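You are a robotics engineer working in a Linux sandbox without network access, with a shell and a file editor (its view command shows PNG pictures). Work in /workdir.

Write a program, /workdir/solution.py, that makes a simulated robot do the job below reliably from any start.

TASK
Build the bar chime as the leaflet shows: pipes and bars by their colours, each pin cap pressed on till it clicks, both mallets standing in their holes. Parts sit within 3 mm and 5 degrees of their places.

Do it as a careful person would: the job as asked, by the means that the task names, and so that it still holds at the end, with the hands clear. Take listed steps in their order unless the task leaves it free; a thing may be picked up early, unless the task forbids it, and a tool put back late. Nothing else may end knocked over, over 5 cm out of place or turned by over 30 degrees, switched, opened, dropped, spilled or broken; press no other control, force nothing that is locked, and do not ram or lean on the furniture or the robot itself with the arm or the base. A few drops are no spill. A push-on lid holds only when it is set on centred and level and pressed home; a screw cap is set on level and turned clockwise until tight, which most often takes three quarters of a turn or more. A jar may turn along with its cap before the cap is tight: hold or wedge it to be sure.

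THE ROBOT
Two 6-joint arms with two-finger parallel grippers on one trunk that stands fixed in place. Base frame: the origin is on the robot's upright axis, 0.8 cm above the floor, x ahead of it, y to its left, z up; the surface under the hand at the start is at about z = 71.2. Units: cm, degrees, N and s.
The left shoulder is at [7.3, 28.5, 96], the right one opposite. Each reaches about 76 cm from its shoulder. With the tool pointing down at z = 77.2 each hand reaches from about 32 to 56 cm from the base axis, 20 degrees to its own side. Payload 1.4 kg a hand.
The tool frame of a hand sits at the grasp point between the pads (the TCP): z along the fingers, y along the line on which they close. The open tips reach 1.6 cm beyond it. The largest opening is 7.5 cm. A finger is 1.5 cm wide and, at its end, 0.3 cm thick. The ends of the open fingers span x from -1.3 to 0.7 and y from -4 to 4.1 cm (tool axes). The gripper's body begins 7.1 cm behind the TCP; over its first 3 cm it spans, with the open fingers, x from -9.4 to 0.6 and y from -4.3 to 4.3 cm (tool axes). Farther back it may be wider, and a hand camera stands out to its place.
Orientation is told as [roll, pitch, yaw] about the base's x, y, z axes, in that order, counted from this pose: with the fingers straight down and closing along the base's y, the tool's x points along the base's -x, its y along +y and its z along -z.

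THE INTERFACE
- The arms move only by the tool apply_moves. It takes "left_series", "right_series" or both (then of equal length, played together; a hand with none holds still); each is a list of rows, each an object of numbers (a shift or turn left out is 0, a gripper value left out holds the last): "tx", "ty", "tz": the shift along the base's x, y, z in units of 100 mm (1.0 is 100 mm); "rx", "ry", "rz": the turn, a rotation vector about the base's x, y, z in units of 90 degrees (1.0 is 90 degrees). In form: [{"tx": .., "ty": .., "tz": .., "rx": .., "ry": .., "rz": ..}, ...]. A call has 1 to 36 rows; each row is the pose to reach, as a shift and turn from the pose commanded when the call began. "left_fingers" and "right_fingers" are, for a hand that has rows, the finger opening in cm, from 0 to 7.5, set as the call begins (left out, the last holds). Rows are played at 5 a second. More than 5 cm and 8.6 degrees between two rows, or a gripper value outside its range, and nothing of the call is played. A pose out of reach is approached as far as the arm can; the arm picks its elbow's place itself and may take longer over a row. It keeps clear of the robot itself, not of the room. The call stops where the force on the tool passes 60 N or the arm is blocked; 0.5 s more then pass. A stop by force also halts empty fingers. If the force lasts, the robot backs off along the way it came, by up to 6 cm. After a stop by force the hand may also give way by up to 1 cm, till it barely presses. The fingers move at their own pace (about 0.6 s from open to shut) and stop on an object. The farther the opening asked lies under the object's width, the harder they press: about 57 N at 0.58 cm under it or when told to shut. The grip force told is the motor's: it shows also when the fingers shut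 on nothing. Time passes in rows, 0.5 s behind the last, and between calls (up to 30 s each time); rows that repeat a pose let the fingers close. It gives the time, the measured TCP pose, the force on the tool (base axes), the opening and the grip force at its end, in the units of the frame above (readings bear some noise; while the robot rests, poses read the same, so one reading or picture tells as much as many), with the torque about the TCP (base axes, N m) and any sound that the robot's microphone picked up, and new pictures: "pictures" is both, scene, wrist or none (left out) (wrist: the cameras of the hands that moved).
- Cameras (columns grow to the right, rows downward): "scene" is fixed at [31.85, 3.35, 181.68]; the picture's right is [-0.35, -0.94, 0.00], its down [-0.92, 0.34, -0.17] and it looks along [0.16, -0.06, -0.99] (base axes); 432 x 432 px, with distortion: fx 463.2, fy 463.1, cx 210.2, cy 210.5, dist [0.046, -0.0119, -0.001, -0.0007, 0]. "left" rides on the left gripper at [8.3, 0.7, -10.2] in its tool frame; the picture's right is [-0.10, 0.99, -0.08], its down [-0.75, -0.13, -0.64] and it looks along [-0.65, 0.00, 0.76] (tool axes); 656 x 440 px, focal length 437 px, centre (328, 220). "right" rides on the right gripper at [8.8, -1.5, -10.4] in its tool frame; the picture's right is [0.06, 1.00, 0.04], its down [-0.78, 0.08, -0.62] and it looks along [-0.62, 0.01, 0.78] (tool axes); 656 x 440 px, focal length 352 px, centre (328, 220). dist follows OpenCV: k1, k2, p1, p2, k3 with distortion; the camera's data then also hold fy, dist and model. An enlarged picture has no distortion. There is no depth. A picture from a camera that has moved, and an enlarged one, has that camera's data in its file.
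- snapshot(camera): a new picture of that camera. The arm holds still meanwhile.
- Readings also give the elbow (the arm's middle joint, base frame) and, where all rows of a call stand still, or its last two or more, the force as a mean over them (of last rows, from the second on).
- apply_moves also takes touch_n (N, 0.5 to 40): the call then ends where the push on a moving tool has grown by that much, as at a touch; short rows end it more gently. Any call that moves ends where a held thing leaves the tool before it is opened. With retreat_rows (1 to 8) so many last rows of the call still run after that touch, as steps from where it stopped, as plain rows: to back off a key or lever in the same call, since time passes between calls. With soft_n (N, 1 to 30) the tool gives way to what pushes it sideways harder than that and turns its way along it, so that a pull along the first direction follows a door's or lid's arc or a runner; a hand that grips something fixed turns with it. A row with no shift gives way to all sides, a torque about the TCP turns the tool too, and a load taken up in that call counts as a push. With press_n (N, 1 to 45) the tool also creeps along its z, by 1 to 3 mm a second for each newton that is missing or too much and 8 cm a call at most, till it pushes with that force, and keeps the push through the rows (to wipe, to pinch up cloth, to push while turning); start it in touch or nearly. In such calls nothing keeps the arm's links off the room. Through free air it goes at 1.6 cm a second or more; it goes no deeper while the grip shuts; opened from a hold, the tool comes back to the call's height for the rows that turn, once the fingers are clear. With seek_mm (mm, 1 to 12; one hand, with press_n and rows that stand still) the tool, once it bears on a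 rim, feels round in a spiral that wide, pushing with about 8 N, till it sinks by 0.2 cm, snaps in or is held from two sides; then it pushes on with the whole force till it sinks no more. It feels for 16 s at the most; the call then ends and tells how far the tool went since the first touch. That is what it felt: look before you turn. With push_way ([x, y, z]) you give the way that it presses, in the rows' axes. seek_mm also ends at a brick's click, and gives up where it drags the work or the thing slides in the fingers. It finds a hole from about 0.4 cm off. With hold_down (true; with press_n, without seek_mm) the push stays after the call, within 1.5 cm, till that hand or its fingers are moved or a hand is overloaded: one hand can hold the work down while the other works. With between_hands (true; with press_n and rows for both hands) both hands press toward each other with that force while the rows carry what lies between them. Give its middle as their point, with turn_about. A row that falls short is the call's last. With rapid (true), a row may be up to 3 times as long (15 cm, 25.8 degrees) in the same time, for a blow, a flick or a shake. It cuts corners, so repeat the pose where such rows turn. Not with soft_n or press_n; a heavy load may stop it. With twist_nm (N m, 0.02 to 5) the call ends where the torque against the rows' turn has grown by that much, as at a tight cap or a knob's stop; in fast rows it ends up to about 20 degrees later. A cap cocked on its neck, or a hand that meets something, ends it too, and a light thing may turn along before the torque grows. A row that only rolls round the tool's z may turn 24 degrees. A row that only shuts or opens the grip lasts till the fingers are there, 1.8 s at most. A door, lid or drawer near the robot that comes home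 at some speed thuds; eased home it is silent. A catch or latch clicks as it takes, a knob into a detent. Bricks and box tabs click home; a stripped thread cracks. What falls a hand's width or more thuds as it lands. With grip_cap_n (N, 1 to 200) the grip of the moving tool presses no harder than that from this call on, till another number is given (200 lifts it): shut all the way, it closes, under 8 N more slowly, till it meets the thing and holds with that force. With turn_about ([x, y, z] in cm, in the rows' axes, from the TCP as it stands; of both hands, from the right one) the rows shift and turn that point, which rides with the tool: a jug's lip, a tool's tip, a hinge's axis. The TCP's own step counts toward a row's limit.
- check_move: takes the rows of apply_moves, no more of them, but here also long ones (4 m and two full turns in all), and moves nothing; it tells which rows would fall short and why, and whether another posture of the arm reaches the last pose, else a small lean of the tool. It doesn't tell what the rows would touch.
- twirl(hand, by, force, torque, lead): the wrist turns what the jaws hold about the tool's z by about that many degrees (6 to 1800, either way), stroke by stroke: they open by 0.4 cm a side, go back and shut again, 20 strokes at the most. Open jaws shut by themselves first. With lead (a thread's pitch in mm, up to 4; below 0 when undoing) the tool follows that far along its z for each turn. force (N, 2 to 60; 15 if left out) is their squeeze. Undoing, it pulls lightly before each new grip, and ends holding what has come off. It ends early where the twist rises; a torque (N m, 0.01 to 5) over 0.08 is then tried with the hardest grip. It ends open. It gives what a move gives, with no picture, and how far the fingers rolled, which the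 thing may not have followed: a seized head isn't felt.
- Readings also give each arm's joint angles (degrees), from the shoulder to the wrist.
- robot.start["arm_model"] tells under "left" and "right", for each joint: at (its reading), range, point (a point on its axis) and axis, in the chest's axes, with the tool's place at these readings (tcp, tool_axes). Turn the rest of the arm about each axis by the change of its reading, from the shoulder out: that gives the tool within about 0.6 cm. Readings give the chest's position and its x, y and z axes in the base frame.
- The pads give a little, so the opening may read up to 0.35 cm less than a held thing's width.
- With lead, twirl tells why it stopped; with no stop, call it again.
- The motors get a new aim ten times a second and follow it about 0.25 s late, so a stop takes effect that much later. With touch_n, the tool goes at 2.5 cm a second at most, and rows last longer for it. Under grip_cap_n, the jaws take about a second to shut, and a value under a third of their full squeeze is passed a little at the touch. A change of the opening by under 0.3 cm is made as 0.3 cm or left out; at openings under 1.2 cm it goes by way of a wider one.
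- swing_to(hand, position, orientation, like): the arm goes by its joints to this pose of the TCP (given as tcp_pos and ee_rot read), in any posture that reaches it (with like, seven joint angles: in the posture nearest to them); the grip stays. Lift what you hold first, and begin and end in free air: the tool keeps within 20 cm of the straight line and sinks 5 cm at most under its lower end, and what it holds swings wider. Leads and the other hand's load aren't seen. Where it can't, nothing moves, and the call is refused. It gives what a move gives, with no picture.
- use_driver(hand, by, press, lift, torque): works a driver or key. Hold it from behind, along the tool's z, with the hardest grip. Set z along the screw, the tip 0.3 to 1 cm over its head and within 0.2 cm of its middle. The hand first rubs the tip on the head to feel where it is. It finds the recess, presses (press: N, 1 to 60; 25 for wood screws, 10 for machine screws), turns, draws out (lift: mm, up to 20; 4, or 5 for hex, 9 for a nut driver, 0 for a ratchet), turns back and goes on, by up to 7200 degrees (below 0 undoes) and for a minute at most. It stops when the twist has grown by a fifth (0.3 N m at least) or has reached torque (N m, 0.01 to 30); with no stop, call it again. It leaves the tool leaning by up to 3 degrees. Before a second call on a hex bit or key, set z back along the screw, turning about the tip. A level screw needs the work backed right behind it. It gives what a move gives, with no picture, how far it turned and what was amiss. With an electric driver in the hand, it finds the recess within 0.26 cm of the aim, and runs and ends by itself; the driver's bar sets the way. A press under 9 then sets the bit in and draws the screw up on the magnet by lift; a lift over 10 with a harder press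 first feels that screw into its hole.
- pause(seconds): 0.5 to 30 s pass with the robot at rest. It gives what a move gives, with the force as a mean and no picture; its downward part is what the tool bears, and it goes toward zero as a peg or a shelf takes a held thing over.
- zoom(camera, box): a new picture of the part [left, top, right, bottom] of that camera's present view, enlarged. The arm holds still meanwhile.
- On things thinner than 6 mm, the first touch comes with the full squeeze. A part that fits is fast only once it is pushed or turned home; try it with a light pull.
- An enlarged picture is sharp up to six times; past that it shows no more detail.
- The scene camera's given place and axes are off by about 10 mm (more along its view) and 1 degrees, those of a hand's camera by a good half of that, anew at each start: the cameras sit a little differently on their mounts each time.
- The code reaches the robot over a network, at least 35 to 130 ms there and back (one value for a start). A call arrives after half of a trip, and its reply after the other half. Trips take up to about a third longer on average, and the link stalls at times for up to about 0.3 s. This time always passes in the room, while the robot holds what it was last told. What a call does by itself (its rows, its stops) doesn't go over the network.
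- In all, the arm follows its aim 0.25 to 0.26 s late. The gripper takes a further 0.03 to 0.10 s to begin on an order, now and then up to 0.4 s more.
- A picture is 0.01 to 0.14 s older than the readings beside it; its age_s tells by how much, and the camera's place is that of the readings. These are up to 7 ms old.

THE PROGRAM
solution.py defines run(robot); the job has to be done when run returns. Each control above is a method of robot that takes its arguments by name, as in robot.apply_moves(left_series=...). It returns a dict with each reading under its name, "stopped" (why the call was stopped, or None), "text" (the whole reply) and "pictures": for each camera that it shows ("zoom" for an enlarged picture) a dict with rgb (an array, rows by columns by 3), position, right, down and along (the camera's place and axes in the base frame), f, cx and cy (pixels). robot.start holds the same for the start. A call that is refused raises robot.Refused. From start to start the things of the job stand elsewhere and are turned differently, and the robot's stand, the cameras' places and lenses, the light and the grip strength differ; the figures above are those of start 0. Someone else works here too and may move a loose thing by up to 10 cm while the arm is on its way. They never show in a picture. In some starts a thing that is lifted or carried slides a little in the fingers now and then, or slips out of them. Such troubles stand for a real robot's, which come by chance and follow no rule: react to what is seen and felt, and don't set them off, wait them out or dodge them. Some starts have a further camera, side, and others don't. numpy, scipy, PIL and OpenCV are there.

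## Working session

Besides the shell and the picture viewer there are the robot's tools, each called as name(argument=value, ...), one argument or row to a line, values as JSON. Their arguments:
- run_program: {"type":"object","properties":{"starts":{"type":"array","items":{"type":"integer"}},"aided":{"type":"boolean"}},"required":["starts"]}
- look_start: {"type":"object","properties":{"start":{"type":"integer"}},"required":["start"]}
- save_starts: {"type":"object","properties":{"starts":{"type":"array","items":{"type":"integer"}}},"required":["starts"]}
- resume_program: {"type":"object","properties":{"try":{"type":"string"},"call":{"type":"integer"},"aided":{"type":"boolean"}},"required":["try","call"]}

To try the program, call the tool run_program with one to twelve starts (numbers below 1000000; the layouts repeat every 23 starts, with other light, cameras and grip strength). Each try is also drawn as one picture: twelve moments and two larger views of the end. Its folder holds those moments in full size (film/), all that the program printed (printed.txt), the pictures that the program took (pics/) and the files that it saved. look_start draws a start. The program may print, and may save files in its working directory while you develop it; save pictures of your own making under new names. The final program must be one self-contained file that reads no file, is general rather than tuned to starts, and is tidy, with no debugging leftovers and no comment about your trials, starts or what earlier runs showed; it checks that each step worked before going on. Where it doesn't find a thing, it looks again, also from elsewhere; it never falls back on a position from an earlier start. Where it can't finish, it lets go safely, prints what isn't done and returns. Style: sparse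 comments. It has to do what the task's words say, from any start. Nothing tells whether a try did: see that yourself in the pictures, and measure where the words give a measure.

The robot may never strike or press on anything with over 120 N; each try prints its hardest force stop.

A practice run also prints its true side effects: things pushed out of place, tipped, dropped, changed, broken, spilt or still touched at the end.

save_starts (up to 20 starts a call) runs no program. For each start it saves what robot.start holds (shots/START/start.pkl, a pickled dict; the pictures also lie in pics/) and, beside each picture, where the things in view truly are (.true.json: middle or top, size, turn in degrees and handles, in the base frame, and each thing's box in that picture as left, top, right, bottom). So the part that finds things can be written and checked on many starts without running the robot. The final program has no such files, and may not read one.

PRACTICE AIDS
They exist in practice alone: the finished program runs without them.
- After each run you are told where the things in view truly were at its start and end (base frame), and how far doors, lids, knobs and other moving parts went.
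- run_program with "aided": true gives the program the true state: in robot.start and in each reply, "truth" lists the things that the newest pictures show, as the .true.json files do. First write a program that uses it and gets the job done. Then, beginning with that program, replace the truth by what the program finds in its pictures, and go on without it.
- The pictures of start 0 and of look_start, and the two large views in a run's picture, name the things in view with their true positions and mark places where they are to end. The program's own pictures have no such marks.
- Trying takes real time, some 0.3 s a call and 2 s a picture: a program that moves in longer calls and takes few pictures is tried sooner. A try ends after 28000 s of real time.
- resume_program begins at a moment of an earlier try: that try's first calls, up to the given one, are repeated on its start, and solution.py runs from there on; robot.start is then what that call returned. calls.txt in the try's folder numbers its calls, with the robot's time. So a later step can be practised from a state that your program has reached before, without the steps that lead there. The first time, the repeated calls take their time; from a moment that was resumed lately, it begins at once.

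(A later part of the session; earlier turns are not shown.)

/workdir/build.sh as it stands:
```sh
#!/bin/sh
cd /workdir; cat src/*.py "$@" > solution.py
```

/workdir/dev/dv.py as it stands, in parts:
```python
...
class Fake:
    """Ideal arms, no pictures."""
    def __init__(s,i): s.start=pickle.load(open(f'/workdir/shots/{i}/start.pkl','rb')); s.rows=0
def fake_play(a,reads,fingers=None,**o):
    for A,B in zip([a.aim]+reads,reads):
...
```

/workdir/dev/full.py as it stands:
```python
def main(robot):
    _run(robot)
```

```bash
cd /workdir/dev; python - <<'E'
s=open('dv.py').read()
s=s.replace('''    """Ideal arms, no pictures."""
''','''    """Ideal arms, no pictures."""
    class Refused(Exception): pass
''')
open('dv.py','w').write(s)
E
cat ../src/*.py > lib.py; timeout 500 python p2.py "[2,11]"; cd ..; ./build.sh; for f in src/*.py; do diff dev/src_039/$(basename $f) $f; done
```

```text
2 r0>l32(0.9) l45(0.9) r45(0.9) r39(0.9) r32(0.9) r32(0.9) | l25s-2(1.0) l25s-2(0.9) l32s-2(1.0) l32s-2(1.0) r32s-2(0.9) r25s-2(0.9) | l25(0.8) r25(1.0) l32(1.0) r18(0.9) l18(0.9) l18(0.8) | r50(0.7) l60(0.4) 1650 15
11 l39(0.8) l60(1.0) r52(0.9) l25(1.0) l45(0.9) r45(0.9) | l0s2(0.9) l10s8.063284600290721[5.0](0.8) l10s2(0.8) l18s6.882169495310281[0.5](0.8) r39s-2(0.9) l32s-2(0.8) | l39(0.9) r39(0.9) r39(0.9) r39(0.9) l25(0.9) l10(1.0) | r60(0.6) l50(0.7) 1644 14
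0a1,5
> """Builds the bar chime in the leaflet's order: pipes, bars, pin caps, mallets.
> 
> Models of the kit are fitted to the edges in the pictures. The frame serves to calibrate arms and cameras;
> while one hand fits a part, the other watches from the side. Lengths are in cm, angles in degrees.
> """
121,122c126,128
<         small = np.log(cv2.GaussianBlur(cv2.resize(window, tuple(cells), interpolation=cv2.INTER_AREA), (0, 0), 0.8) + DIM)
<         g = np.concatenate([cv2.Sobel(small, -1, 1, 0), cv2.Sobel(small, -1, 0, 1)], 2) / 8
---
>         small = cv2.resize(window, tuple(cells), interpolation=cv2.INTER_AREA)
>         light = np.log(cv2.GaussianBlur(small, (0, 0), 0.8) + DIM)
>         g = np.concatenate([cv2.Sobel(light, -1, 1, 0), cv2.Sobel(light, -1, 0, 1)], 2) / 8
230c236
<     def __init__(self, x, y, radius, bottom, top, colour, top_radius=None, drawn=True):
---
>     def __init__(self, x, y, radius, bottom, top, colour, top_radius=None):
235c241
<         super().__init__(np.vstack([c + r * ring for c, r in self.ends]), colour, drawn)
---
>         super().__init__(np.vstack([c + r * ring for c, r in self.ends]), colour)
472c478
<     """Moves bodies and views till the edges fit; gives the last edges and the covariance."""
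---
>     """Moves bodies and views till the edges fit; gives the last edges."""
487c493
<     return edge_sets, np.linalg.inv(H)
---
>     return edge_sets
20c20
< ROUGH_DECK_Z = 80.6
---
> ROUGH_DECK_Z = 80.6  # table, mat and frame; the hands' cameras measure it
61c61
<         return self.T @ (self.pins if isinstance(part, Cap) else self.holes if isinstance(part, Mallet) else [part.seat])
---
>         return self.T @ {Cap: self.pins, Mallet: self.holes}.get(type(part), [part.seat])
144,145c144,145
<             edge_sets, _ = refine([Unknown([part], self.doubt(view, part))],
<                                   lambda: [Edges(view, part, others, spacing=3, limit=400)], (8, 5, 3, 2))
---
>             edge_sets = refine([Unknown([part], self.doubt(view, part))],
>                                lambda: [Edges(view, part, others, spacing=3, limit=400)], (8, 5, 3, 2))
193c193
<         """Looks for the parts whose places aren't known: in sockets and seats, upright, then in any way they can lie."""
---
>         """Looks for the parts whose places aren't known: in sockets and seats, lying as usual, then in any way."""
243c243,244
<         stands = owners[0] in grounds or self.at_seat(self.caps[0], view.on_level(pixel, self.deck_z + self.pins[0][2, 3]))
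---
>         on_pin = self.at_seat(self.caps[0], view.on_level(pixel, self.deck_z + self.pins[0][2, 3]))
>         stands = on_pin or owners[0] in grounds
261c262,263
<             if share < (0.45 if as_usual or isinstance(part, Bar) else 0.58) or self.times_missed(part, T) + as_usual > 1:
---
>             least = 0.45 if as_usual or isinstance(part, Bar) else 0.58
>             if share < least or self.times_missed(part, T) > (0 if as_usual else 1):
90c90,91
<             merit -= (np.sum((centres - eye) ** 2, -1)[..., None] - ahead ** 2 < (radii[:, None] + 2) ** 2).any(1).mean(1)
---
>             hides = np.sum((centres - eye) ** 2, -1)[..., None] - ahead ** 2 < (radii[:, None] + 2) ** 2
>             merit -= hides.any(1).mean(1)
146c147,148
<                     strokes += [(room + gap - abs(x) / 20, arm, T, way)] * int(gap > 0.1)
---
>                     if gap > 0.1:
>                         strokes.append((room + gap - abs(x) / 20, arm, T, way))
152c154
<     def stances(self, part, T, shifts=(UP * RISE,), skews=(0,)):
---
>     def stances(self, part, T, shifts=(UP * RISE,), picking=False):
155,156c157,158
<         The hand also has to get to these shifts from there. A skew leans it sideways; the part then
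<         turns into the fingers as they shut.
---
>         The hand also has to get to these shifts from there. When picking, its camera should see the part, and
>         it may lean sideways by a skew; the part then turns into the fingers as they shut.
158c160
<         turns = np.array(list(itertools.product(part.spins, skews)))
---
>         turns = np.array(list(itertools.product(part.spins, (0, -7, 7, -14, 14) if picking else (0,))))
175c177
<             if len(skews) > 1:  # the hand's camera should see what it is about to take
---
>             if picking:
219c221
<         tables = [self.stances(part, part.T, self.bench.lift_off(part), (0, -7, 7, -14, 14)),
---
>         tables = [self.stances(part, part.T, self.bench.lift_off(part), picking=True),
223c225,226
<             grip_costs[self.arms.index(move.arm)] += 4 * k * np.maximum(part.grips[:, :3, 2] @ move.grip[:3, 2], 0) ** 30
---
>             likeness = np.maximum(part.grips[:, :3, 2] @ move.grip[:3, 2], 0) ** 30
>             grip_costs[self.arms.index(move.arm)] += 4 * k * likeness
23c23
<         self.robot = robot
---
>         self.robot, self.setbacks = robot, (Trouble, robot.Refused, ValueError, IndexError)
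44,45c44,45
<         view = self.enlarged(camera, np.r_[middle - half, middle + half]) if half[1] < 0.45 * whole.size[1] \
<             else self.picture(camera)
---
>         narrow = half[1] < 0.45 * whole.size[1]
>         view = self.enlarged(camera, np.r_[middle - half, middle + half]) if narrow else self.picture(camera)
65c65
<             with suppress(Trouble, self.robot.Refused):
---
>             with suppress(*self.setbacks):
83c83
<             edge_sets, _ = refine([Unknown([view], loose((2, 2, 5), 2))], lambda: [Edges(view, frame, [])], (8, 5, 3, 2))
---
>             edge_sets = refine([Unknown([view], loose((2, 2, 5), 2))], lambda: [Edges(view, frame, [])], (8, 5, 3, 2))
99c99
<             edge_sets, _ = refine([mount], lambda: [Edges(view, body, []) for view, body in pairs], (12, 8, 5, 3, 2))
---
>             edge_sets = refine([mount], lambda: [Edges(view, body, []) for view, body in pairs], (12, 8, 5, 3, 2))
109,110c109,110
<         poses = np.concatenate([self.plan.viewpoints(arm, carry(bench.T, (-3, y, 0)), (20, 27, 35, 44), (20, 33, 47, 62))
<                                 for y in (-8, 0, 8)])
---
>         points = carry(bench.T, [(-3, y, 0) for y in (-8, 0, 8)])
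>         poses = np.concatenate([self.plan.viewpoints(arm, p, (20, 27, 35, 44), (20, 33, 47, 62)) for p in points])
132c132
<             share, count = support(refine([camera], edges, (12, 8, 5, 3, 2))[0])
---
>             share, count = support(refine([camera], edges, (12, 8, 5, 3, 2)))
172,173c172,173
<         edge_sets, _ = refine([Unknown([view], loose(1, 1))],
<                               lambda: [Edges(view, body, bodies) for body in (bench.frame, bench.board)], (4, 2, 2))
---
>         edge_sets = refine([Unknown([view], loose(1, 1))],
>                            lambda: [Edges(view, body, bodies) for body in (bench.frame, bench.board)], (4, 2, 2))
256c256
<             edge_sets, _ = refine([Unknown([part], spread)] + cameras, lambda: edges(part, bench.frame), (10, 7, 4, 3, 2))
---
>             edge_sets = refine([Unknown([part], spread)] + cameras, lambda: edges(part, bench.frame), (10, 7, 4, 3, 2))
262c262,263
<             scores = sum(Edges(view, part, bodies, limit=90).agreement(poses, 1 + int(view.scale(point) / 14)) for view in views)
---
>             scores = sum(Edges(view, part, bodies, limit=90).agreement(poses, 1 + int(view.scale(point) / 14))
>                          for view in views)
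40c40
<         depth = 0.38 if isinstance(part, Mallet) else 0.25
---
>         depth = 0.62 if isinstance(part, Mallet) else 0.25
59c59
<             if not self.entered(part, seat) and np.hypot(*(carry(part.T, part.foot) - point)[:2]) < 0.3:
---
>             if not self.entered(part, seat) and np.hypot(*(carry(part.T, part.foot) - point)[:2]) < 0.33:
212c212
<             except (Trouble, self.robot.Refused) as trouble:
---
>             except self.setbacks as trouble:
225c225
<         with suppress(Trouble, self.robot.Refused):
---
>         with suppress(*self.setbacks):
229c229
<                 with suppress(Trouble, self.robot.Refused):
---
>                 with suppress(*self.setbacks):
241c241
<         except (Trouble, robot.Refused) as trouble:
---
>         except job.setbacks as trouble:
246c246
<     except (Trouble, robot.Refused) as trouble:
---
>     except job.setbacks as trouble:
```

```bash
cd /workdir; cat src/7_job.py
```

```text
# ---------------------------------------------------------------- the job

class Job(Eyes):
    def pick(self, move, part):
        """Takes the part up; gives False if it lies so differently that the grip has to be planned anew."""
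        arm, opening = move.arm, part.width + 2 * SLACK
        self.reach(arm, raised(move.pick, RISE), opening)
        arm.fingers(opening)
        planned = part.spun_like(move.pick @ inv(move.grip))
        self.locate(arm, part)
        part.T = part.spun_like(planned)
        if (np.abs(offset(part.T, planned)) > [1.5, 1.5, 1.1, 15, 15, 15]).any():
            return False
        T = part.T @ inv(planned) @ move.pick
        arm.dip(T, 2.4, -0.15)
        arm.fingers(0, grip_cap_n=200)
        if abs(arm.width - part.width) > 0.5:
            arm.fingers(opening)
            raise Trouble(f"the {part.name} is not in the fingers")
        hold = inv(arm.T) @ part.T
        arm.load, arm.hold = part, nudged(hold, np.r_[0, -hold[1, 3], 0, swing(hold[:3, 1], (0, 1, 0))])
        for shift in self.bench.lift_off(part):
            arm.glide(pose(shift) @ T)
        return True

    def gauge(self, arm):
        """The held part's pose in the tool's axes, with what the arm is off by here."""
        part, axes = arm.load, block_diag(arm.T[:3, :3], arm.T[:3, :3])
        part.T = arm.T @ arm.hold
        if self.sight(arm, part, axes @ loose((0.3, 0.15, 0.3), (2, 4, 2)) @ axes.T) < 0.4:
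            raise Trouble(f"the {part.name} is not to be seen in the fingers")
        return inv(arm.T) @ part.T

    def entered(self, part, seat):
        mouths = np.array(part.mouths())
        points = carry(seat, part.foot) + mouths[:, :1] * self.bench.T[:3, 0]
        shifts = carry(part.T @ inv(seat), points) - points
        depth = 0.62 if isinstance(part, Mallet) else 0.25
        return (shifts[:, 2] < mouths[:, 1] - depth).all() and np.abs(shifts[:, :2]).max() < 0.45

    def insert(self, arm, seat):
        """Brings the held part into its hole or onto its pins; gives the tool's pose at the first touch."""
        part, point, lags = arm.load, self.bench.mouth(arm.load), []
        rim = raised(seat, part.entry)
        T = rim @ inv(arm.hold)
        self.reach(arm, raised(T, 2.6))
        part.T = raised(rim, 1.5)
        self.watch(arm, raised(T, -part.entry), point)
        observer = self.plan.other(arm) if self.watching else arm
        depth = unit((point - (observer.T @ observer.mount)[:3, 3]) * [1, 1, 0])  # the way that is seen least well
        skid, end = arm.skid(T, carry(arm.hold, part.foot)), float(part.mouths()[-1][1]) - part.entry - 0.95
        for trim in (0, 0, 0.15, 0, -0.15, 0.3, 0.1, -0.3, 0.4, -0.1, 0.2, -0.4, 0):
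            lags += arm.dip(T, 2.6, 1.5, carry(arm.hold, part.foot))
            T = pose(trim * depth - 0.2 * skid - np.mean(lags, axis=0)) @ rim @ inv(self.gauge(arm))
            arm.dip(T, 1.2, end)
            self.gauge(arm)
            if not self.entered(part, seat) and np.hypot(*(carry(part.T, part.foot) - point)[:2]) < 0.33:
                arm.glide(pose(-skid) @ raised(T, end - 0.4), 0.3)  # frees a part wedged against the far side
                self.gauge(arm)
            if arm.clicked or self.entered(part, seat):
                return T
        raise Trouble(f"the {part.name} doesn't go in")

    def let_go(self, arm, T):
        """Opens the fingers round the load, which then rests at T."""
        part, arm.load = arm.load, None
        part.T = T
        arm.fingers(part.width + 2 * SLACK)

    def release(self, arm, T):
        if arm.load:
            self.let_go(arm, T)
        arm.glide(raised(arm.T, RISE))

    def stand_up(self, arm, T, seat):
        """Lets a mallet go so that it stays upright in its loose hole, and rights it if it tips."""
        mallet, head = arm.load, self.gauge(arm)[:3, 3]
        T = pose((seat[:3, 3] - carry(T, head)) * [1, 1, 0]) @ T
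        for allowed in [0.17] * 7 + [0.21] * 3 + [0.25] * 2 + [np.inf]:
            arm.load = mallet
            arm.fingers(0, grip_cap_n=2)
            arm.run(arm.line(arm.true(arm.aim), T, 0.4) + arm.shaken(T, 0.5))
            arm.fingers(0, grip_cap_n=200)
            arm.run(arm.rows(arm.pushing(T, head, np.linspace(0, 1, 12)), 0.3))
            arm.run([arm.aim] * 11, mallet.width + 0.2)
            self.let_go(arm, seat)
            self.sight(arm, mallet, mallet.play)
            if self.bench.off_seat(mallet)[0] < allowed:
                return
            arm.glide(pose((mallet.T - seat)[:3, 3] * [1, 1, 0]) @ T, 0.4)

    def sits(self, arm, part):
        """Looks whether a part that was let go sits in its place."""
        share = self.sight(arm, part, part.play)
        beside, above, lean = self.bench.off_seat(part)
        part.done = share > 0.4 and max(beside, above) < 0.27 + 0.05 * max(len(self.plan.failed) - 3, 0) and lean < 4
        return part.done

    def inspect(self, part):
        """As sits, with both hands looking from the sides."""
        self.park(self.arms[0])
        for arm in self.arms:
            self.watch(arm, arm.T, self.bench.mouth(part) + UP * 4 * isinstance(part, Mallet))
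        return self.sits(self.arms[1], part)

    def fit(self, move, part):
        """Puts the held part in its place."""
        arm, seat = move.arm, raised(move.place @ inv(move.grip), -part.drop)
        arm.clicked = self.plan.other(arm).clicked = False
        home = raised(self.insert(arm, seat), part.drop - part.entry)
        arm.glide(home, 0.5)
        if isinstance(part, Cap):
            arm.press(home, arm.hold[:3, 3], [24])
        if isinstance(part, Mallet):
            self.stand_up(arm, home, seat)
        self.release(arm, seat)
        if isinstance(part, Cap):
            part.done = arm.clicked
        elif isinstance(part, Mallet):  # setting one may tip the other
            if not all(self.inspect(mallet) for mallet in [part] + [m for m in self.bench.mallets if m.done]):
                raise Trouble("a mallet doesn't stand upright")
        elif not self.sits(arm, part):
            raise Trouble(f"the {part.name} doesn't sit in its place")

    def push_home(self, cap):
        """Presses a cap that is too tight for the grip with the shut fingertips till it clicks."""
        cap.T, point = self.bench.T @ cap.seat, self.bench.mouth(cap)
        pushes = self.plan.pushes(carry(cap.T, cap.high * UP))[:2]
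        arm, T = pushes[cap.pushed % len(pushes)]
        cap.pushed += 1
        self.reach(arm, raised(T, RISE), 0)
        self.watch(arm, T, point)
        lags = arm.dip(T, 2.6, 1.5, TIP)
        if self.sight(arm, cap, loose(0.15, 1)) < 0.55 or not self.bench.on_pin(cap):
            self.bench.misses.append((cap.name, point))
            cap.T = None
            raise Trouble("the pin cap is not on its pin")
        T = pose(((arm.T @ arm.hold - cap.T)[:3, 3] - np.mean(lags, axis=0))) @ T
        arm.dip(T, 1.2, -0.2)
        arm.press(T, TIP, [38, 50, 60])
        arm.glide(raised(T, RISE))
        cap.done = any(hand.clicked for hand in self.arms) or cap.pushed > 2 and self.bench.off_seat(cap)[1] < 0.04

    def tip_over(self, bar):
        """Pushes a bar that has landed on its edge over onto its face."""
        arm, T, way = self.plan.stroke(bar)
        self.reach(arm, raised(T, RISE), 7.5)
        planned = bar.T
        self.locate(arm, bar)
        T = pose((bar.T - planned)[:3, 3]) @ T
        arm.fingers(0)
        arm.dip(pose(-way) @ T, 2.4, 0)
        for end in (T, raised(T, RISE)):
            arm.glide(pose(way) @ end, 0.5)
        bar.T = None

    def set_down(self, move):
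        arm = move.arm
        T = move.place @ inv(move.grip) @ inv(arm.hold)
        self.reach(arm, raised(T, 2.4))
        arm.dip(T, 1.8, -0.25)
        self.release(arm, move.target)

    def advance(self):
        """Carries the next part to its place, or a leg of the way."""
        part = self.bench.next_part()
        if self.bench.on_pin(part):
            self.push_home(part)
            return part.done
        if part.colour is not None and self.bench.at_seat(part, part.T[:3, 3]) and self.inspect(part):
            return True
        if isinstance(part, Bar) and part.T[2, 2] < 0.5:
            self.tip_over(part)
            return False
        move = self.plan.next_move(part)
        self.plan.failed.append(move)
        if self.pick(move, part):
            if move.target is None:
                self.fit(move, part)
            else:
                self.set_down(move)
        self.plan.failed.pop()
        return part.done

    def free_hands(self):
        for arm in self.arms:
            if arm.load:
                arm.play([arm.aim] * 3)
                if arm.width > 0.45:
                    self.set_down(self.plan.way_down(arm))
                arm.load = None

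    def set_up(self):
        for arm in self.arms:
            arm.fold()
        self.find_bench()
        self.calibrate()

    def place_next(self, look_first):
        """Fits one more part, looking at things afresh whenever a step fails."""
        self.plan.failed = []
        for _ in range(15):
            try:
                if look_first or self.bench.next_part().T is None:
                    self.free_hands()
                    self.survey()
                look_first = False
                if self.advance():
                    return
            except self.setbacks as trouble:
                print(f"Looking again: {trouble}.")
                look_first = True
        raise Trouble(f"the {self.bench.next_part().name} can't be fitted")

    def build(self):
        bench = self.bench
        for kind in (bench.pipes, bench.bars, bench.caps, bench.mallets):
            for k in range(sum(not part.done for part in kind)):
                self.place_next(look_first=k == 0)

    def finish(self):
        """Lets go of whatever is held, on the mat or else on what lies under it, and draws the hands back."""
        with suppress(*self.setbacks):
            self.free_hands()
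        for arm in self.arms:
            if arm.load:
                with suppress(*self.setbacks):
                    arm.play(arm.line(arm.T, raised(arm.T, self.bench.mat_z - arm.T[2, 3])), touch_n=8)
                    self.release(arm, arm.T @ arm.hold)
        if self.plan:
            self.park_both()


def run(robot):
    job = Job(robot)
    try:
        try:
            job.set_up()
        except job.setbacks as trouble:
            print(f"Looking again: {trouble}.")
            job.finish()
            job.set_up()
        job.build()
    except job.setbacks as trouble:
        print(f"Stopped: {trouble}.")
    job.finish()
    left = [part.name for part in job.bench.parts if not part.done] if job.bench else ["all parts"]
    print("Not in place: " + ", ".join(left) + "." if left else "The bar chime is built.")
```

```bash
cd /workdir; cat src/6_eyes.py
```

```text
# ---------------------------------------------------------------- looking

SEARCHED = ((-14, -28), (-28, -28), (-17, 0), (-14, 28), (-28, 0), (-28, 28), (4, 28), (4, -28), (-4, 0), (12, 0))


def slid(T, tool, part):
    """Poses to which a part at T may have slid and turned between the fingers."""
    rng = np.random.default_rng(0)
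    sizes = (0.25, 0.1, 0.25, 0.6, 10, 0) if isinstance(part, Mallet) else (0.8, 0.1, 0.6, 0.5, 10, 0.5)
    steps = rng.normal(size=(8000, 6)) * sizes * rng.uniform(0.2, 1, (8000, 1))
    poses = np.tile(T, (len(steps), 1, 1))
    poses[:, :3, 3] += steps[:, :3] @ tool[:3, :3].T
    poses[:, :3, :3] = turn(steps[:, 3:] @ tool[:3, :3].T) @ T[:3, :3]
    return poses


class Eyes:
    """Takes the pictures, calibrates arms and cameras against the frame, and keeps the bench up to date."""

    def __init__(self, robot):
        self.robot, self.setbacks = robot, (Trouble, robot.Refused, ValueError, IndexError)
        self.arms = [Arm(robot, "left"), Arm(robot, "right")]
        self.bench = self.plan = self.scene = None
        self.watching = False

    def set_bench(self, T, s):
        self.bench = Bench(T, s)
        self.plan = Planner(self.bench, self.arms)

    def picture(self, camera):
        return View(self.robot.snapshot(camera=camera)["pictures"][camera])

    def enlarged(self, camera, box):
        return View(self.robot.zoom(camera=camera, box=[int(round(edge)) for edge in box])["pictures"]["zoom"])

    def close_up(self, camera, T, point, span):
        """A picture about span (cm) high round point, from the camera at T."""
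        whole = View(self.robot.start["pictures"][camera])
        whole.T = T
        half = whole.size / 2 * np.clip(span * whole.scale(point) / whole.size[1], 1 / 6, 1)
        middle = np.clip(whole.project(point), half, whole.size - half)
        narrow = half[1] < 0.45 * whole.size[1]
        view = self.enlarged(camera, np.r_[middle - half, middle + half]) if narrow else self.picture(camera)
        view.T = T
        return view

    def look(self, arm, point=UP, span=1e6):
        return self.close_up(arm.side, arm.T @ arm.mount, point, span)

    def hands(self):
        return [arm.hand() for arm in self.arms]

    def travel(self, arm, T, width=None):
        arm.run(self.plan.route(arm, T, max(width or 0, arm.width)), width)

    def park(self, arm, eye=None):
        T = self.plan.berth(arm, eye)
        if np.abs(offset(T, arm.T)).max() > 4:
            self.travel(arm, T)

    def park_both(self, eye=None):
        for arm in self.arms * 2:
            with suppress(*self.setbacks):
                self.park(arm, eye)

    def reach(self, arm, T, width=None):
        """Travels to T, after the other arm has made way if it has to."""
        other = self.plan.other(arm)
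        way = arm.forward(np.linspace(arm.inverse(arm.T), arm.inverse(T), 8))
        if self.plan.apart(other, other.spheres(other.T, 7.5), [*way, raised(T, -6)]) < 6:
            self.park(other)
        self.travel(arm, T, width)

    def find_bench(self):
        """The frame's rough pose and size, from the fixed cameras."""
        for camera in [name for name in ("scene", "side", "scene") if name in self.robot.start["pictures"]]:
            view = self.picture(camera)
            frame = Body(frame_solids(1), find_frame(view)[1])
            view = self.close_up(camera, view.told, frame.T[:3, 3], 36)
            aim_roughly(view, frame, [], 20, (-2, 0, 2), (-0.04, 0, 0.04))
            edge_sets = refine([Unknown([view], loose((2, 2, 5), 2))], lambda: [Edges(view, frame, [])], (8, 5, 3, 2))
            if support(edge_sets)[0] > 0.55:
                T, eye = view.told @ inv(view.T) @ frame.T, view.told[:3, 3]
                s = (eye[2] - ROUGH_DECK_Z) / (eye[2] - T[2, 3])
                return self.set_bench(pose(eye + s * (T[:3, 3] - eye), turn(UP * rotvec(T)[2])), s)
        raise Trouble("the frame is not to be seen")

    def fit_mount(self, arm, shots):
        """Finds where the camera sits on the hand, from the fingers in its pictures."""
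        pairs = [(view, Body(hand_solids(width), pose())) for view, width, _ in shots]
        views, fits = [view for view, _ in pairs], []
        for first, hand in pairs[:3]:
            first.T = views[0].T = arm.mount
            mount = Unknown(views, loose((0.4, 0.4, 0.6), 0.35))
            aim_roughly(first, hand, [], 48, zooms=np.linspace(-0.1, 0.1, 5))
            mount.put(first.T)
            edge_sets = refine([mount], lambda: [Edges(view, body, []) for view, body in pairs], (12, 8, 5, 3, 2))
            fits.append((support(edge_sets)[0], mount.T))
        share, T = max(fits, key=lambda f: f[0])
        if share < 0.6:
            raise Trouble(f"the {arm.side} fingers are not to be seen")
        arm.mount = T

    def sight_frame(self, arm):
        """Looks at the frame from different postures; gives their joint readings and the frame as the hand saw it."""
        bench, shots, sightings = self.bench, [], []
        points = carry(bench.T, [(-3, y, 0) for y in (-8, 0, 8)])
        poses = np.concatenate([self.plan.viewpoints(arm, p, (20, 27, 35, 44), (20, 33, 47, 62)) for p in points])
        poses = poses[self.plan.clearance(arm, poses, 7.5, 3) > 2.9]
        postures = arm.inverse(poses) * [1.5, 1, 1, 1, 1, 0.7]
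        chosen = [cdist(postures, postures).sum(1).argmin()]
        for _ in range(6):
            chosen.append((cdist(postures, postures[chosen]).min(1) - 2 * poses[:, 2, 3]).argmax())
        for width in (7.5, 4.5, 6, 3, 1.5, 2.2, 3.8):
            k = min(chosen, key=lambda k: np.abs(arm.inverse(poses[k]) - arm.inverse(arm.T)).max())
            chosen.remove(k)
            self.travel(arm, poses[k], width)
            arm.fingers(width)
            shots.append((self.look(arm), arm.width, arm.read))
        self.fit_mount(arm, shots)
        for view, width, read in shots:
            view.T, hand = arm.true(read) @ arm.mount, Body(hand_solids(width), arm.true(read))
            camera = Unknown([view], loose(2, 3))
            aim_roughly(view, bench.frame, [hand], 110, (-6, -3, 0, 3, 6), np.linspace(-0.1, 0.1, 5))

            def edges():
                hand.T = view.T @ inv(arm.mount)
                return [Edges(view, bench.frame, [hand, bench.board])]

            share, count = support(refine([camera], edges, (12, 8, 5, 3, 2)))
            if share > 0.65 and count > 400:
                sightings.append((arm, arm.inverse(read), inv(view.T) @ bench.T))
        if len(sightings) < 4:
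            raise Trouble(f"the {arm.side} hand doesn't see the frame")
        return sightings

    def calibrate(self):
        """Fits the joint zeros and the frame's pose and size to what the hands see."""
        sightings, rough = [], self.bench
        self.plan.margin = 2.0
        for arm in self.arms:
            sightings += self.sight_frame(arm)
            self.park(arm)

        def errors(x):
            frame, found = nudged(rough.T, np.r_[x[:3], 0, 0, x[3]]), [x[5:] / 1.7, x[4:5] / 0.05]
            for arm, q, seen in sightings:
                zero = x[5:].reshape(2, 6)[self.arms.index(arm)]
                T = arm.forward(q + zero + sag(q)) @ arm.mount @ pose(seen[:3, 3] * (1 + x[4]), seen[:3, :3])
                found.append(offset(T, frame) / [0.1, 0.1, 0.1, 0.2, 0.2, 0.2])
            return np.concatenate(found)

        x = least_squares(errors, np.zeros(17), loss="soft_l1", f_scale=2).x
        self.arms[0].zero, self.arms[1].zero = x[5:].reshape(2, 6)
        self.set_bench(nudged(rough.T, np.r_[x[:3], 0, 0, x[3]]), rough.s * (1 + x[4]))

    def overview(self):
        """The scene camera's picture, sharpened over the work area and lined up with the frame."""
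        bench, view = self.bench, self.picture("scene")
        area = view.project(bench.area())
        n = int(np.ceil(12 / view.scale(bench.T[:3, 3])))
        side = view.size // n
        cells = np.unique((area[view.inside(area)] // side).clip(0, n - 1), axis=0)
        view.sharpen([self.enlarged("scene", np.r_[corner, corner + side + 4])
                      for corner in (cells * side - 2).clip(0, view.size - side - 4)])
        bodies = bench.bodies() + self.hands()
        view.T = view.told if self.scene is None else self.scene
        aim_roughly(view, bench.frame, bodies, 90, (-3, 0, 3), (-0.03, 0, 0.03))
        refine([Unknown([view], loose(3, 3))], lambda: [Edges(view, bench.frame, bodies)], (10, 6, 3, 2))
        edge_sets = refine([Unknown([view], loose(1, 1))],
                           lambda: [Edges(view, body, bodies) for body in (bench.frame, bench.board)], (4, 2, 2))
        if self.scene is None:
            self.scene = view.T
        step = offset(self.scene @ inv(view.T) @ bench.T, bench.T) * [1, 1, 0, 0, 0, 1]
        if support(edge_sets)[0] > 0.5 and np.abs(step / [1, 1, 1, 1, 1, 3]).max() > 0.2:
            bench.shift(step)
        view.T = self.scene
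        return view

    def survey(self):
        """Finds all loose parts afresh from above, and with the hands while a tall one or the next one is missing."""
        bench = self.bench
        self.park_both(np.array(self.robot.start["pictures"]["scene"]["position"]))
        bench.forget()
        bench.search(self.overview(), self.hands())
        for x, y in SEARCHED:
            if missing(bench.pipes + bench.mallets + [bench.next_part()]):
                with suppress(Trouble):
                    self.search_near(carry(bench.T, (x, y, bench.mat_z - bench.deck_z)))
        if bench.next_part().T is None:
            bench.misses = []
            raise Trouble(f"the {bench.next_part().name} is not to be found")

    def search_near(self, point):
        arm = self.arms[int(point[1] < 0)]
        poses = self.plan.viewpoints(arm, point, (28, 34, 42), (35, 50, 63, 75))
        if len(poses):
            eyes = (poses @ arm.mount)[:, :3, 3]
            merit = unit(eyes - point)[:, 2] - np.linalg.norm(eyes - point, axis=1) / 60
            self.reach(arm, poses[np.argmax(merit - np.abs(arm.inverse(poses)[:, 5]) / 300)], 7.5)
            arm.fingers(7.5)
            self.bench.search(self.look(arm), self.hands())

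    def locate(self, arm, part):
        """Finds a loose part with the hand's camera, about where it is thought to lie."""
        bench, hands = self.bench, self.hands()
        view = self.look(arm, part.T[:3, 3], 4 + 2.5 * np.linalg.norm(part.high - part.low))
        if isinstance(part, Cap):
            share, T = bench.fit_cap(view, part, hands)
        else:
            share, T = bench.best_fit(view, part, part.variants(), 1.3, hands)
        found = share > 0.6
        if found and isinstance(part, Pipe):  # any pipe would fit the hole
            errors = bench.hue_errors(view, part, T, hands)[part.colour:]
            found = errors[0] < errors.min() + 0.07 + 0.02 * len(self.plan.failed)
        if not found:
            bench.misses.append((part.name, part.T[:3, 3]))
            raise Trouble(f"the {part.name} is not where it was")
        part.T = T

    def watch(self, holder, T, point):
        """Sends the other hand to look at point from the side, if it can get there."""
        try:
            self.travel(self.plan.other(holder), self.plan.lookout(holder, T, point))
            self.watching = True
        except Trouble:
            self.watching = False

    def sight(self, arm, part, spread):
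        """Measures a part over the frame from this hand and from the side; gives how well it fits."""
        bench, hands, other = self.bench, self.hands(), self.plan.other(arm)
        hand, bodies, point = hands[self.arms.index(arm)], bench.bodies() + hands, bench.mouth(part)
        middle, span = (point + part.T[:3, 3]) / 2, 7.5 + 0.9 * np.max(part.high - part.low)
        views = [self.look(arm, middle, span)]
        if self.watching:
            views.append(self.look(other, middle, span))
        if not self.watching or isinstance(part, Mallet):
            views.append(self.close_up("scene", self.scene, middle, span + 8))

        def edges(*subjects):
            hand.T = views[0].T @ inv(arm.mount)
            return [Edges(view, body, bodies, limit=500) for body in subjects for view in views]

        cameras = [Unknown([view], loose(0.3, 0.5)) for view in views]
        for view in views:
            aim_roughly(view, bench.frame, bodies, 0.8 * view.scale(point))
        refine(cameras, lambda: edges(bench.frame), (6, 3))
        expected, eyes = hand.T @ arm.hold if arm.load else part.T, [view.T for view in views]

        def fit(start):
            part.T = start
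            for camera, T in zip(cameras, eyes):
                camera.put(T)
            edge_sets = refine([Unknown([part], spread)] + cameras, lambda: edges(part, bench.frame), (10, 7, 4, 3, 2))
            return support(edge_sets[:len(views)])[0], part.T, inv(hand.T) @ part.T

        fits = [fit(expected)]
        if fits[0][0] < 0.85:
            part.T, poses = expected, slid(expected, hand.T, part)
            scores = sum(Edges(view, part, bodies, limit=90).agreement(poses, 1 + int(view.scale(point) / 14))
                         for view in views)
            fits += [fit(poses[k]) for k in np.argsort(-scores)[:2]]
        share, part.T, arm.hold = max(fits, key=lambda f: f[0] + 0.04 * (f is fits[0]))
        return share
```

```bash
cd /workdir; ./build.sh dev/hook.py dev/full.py; python -c "import ast;ast.parse(open('solution.py').read())"; df -h /workdir | tail -1
```

```text
/dev/vda        252G   12G   71G  14% /
```

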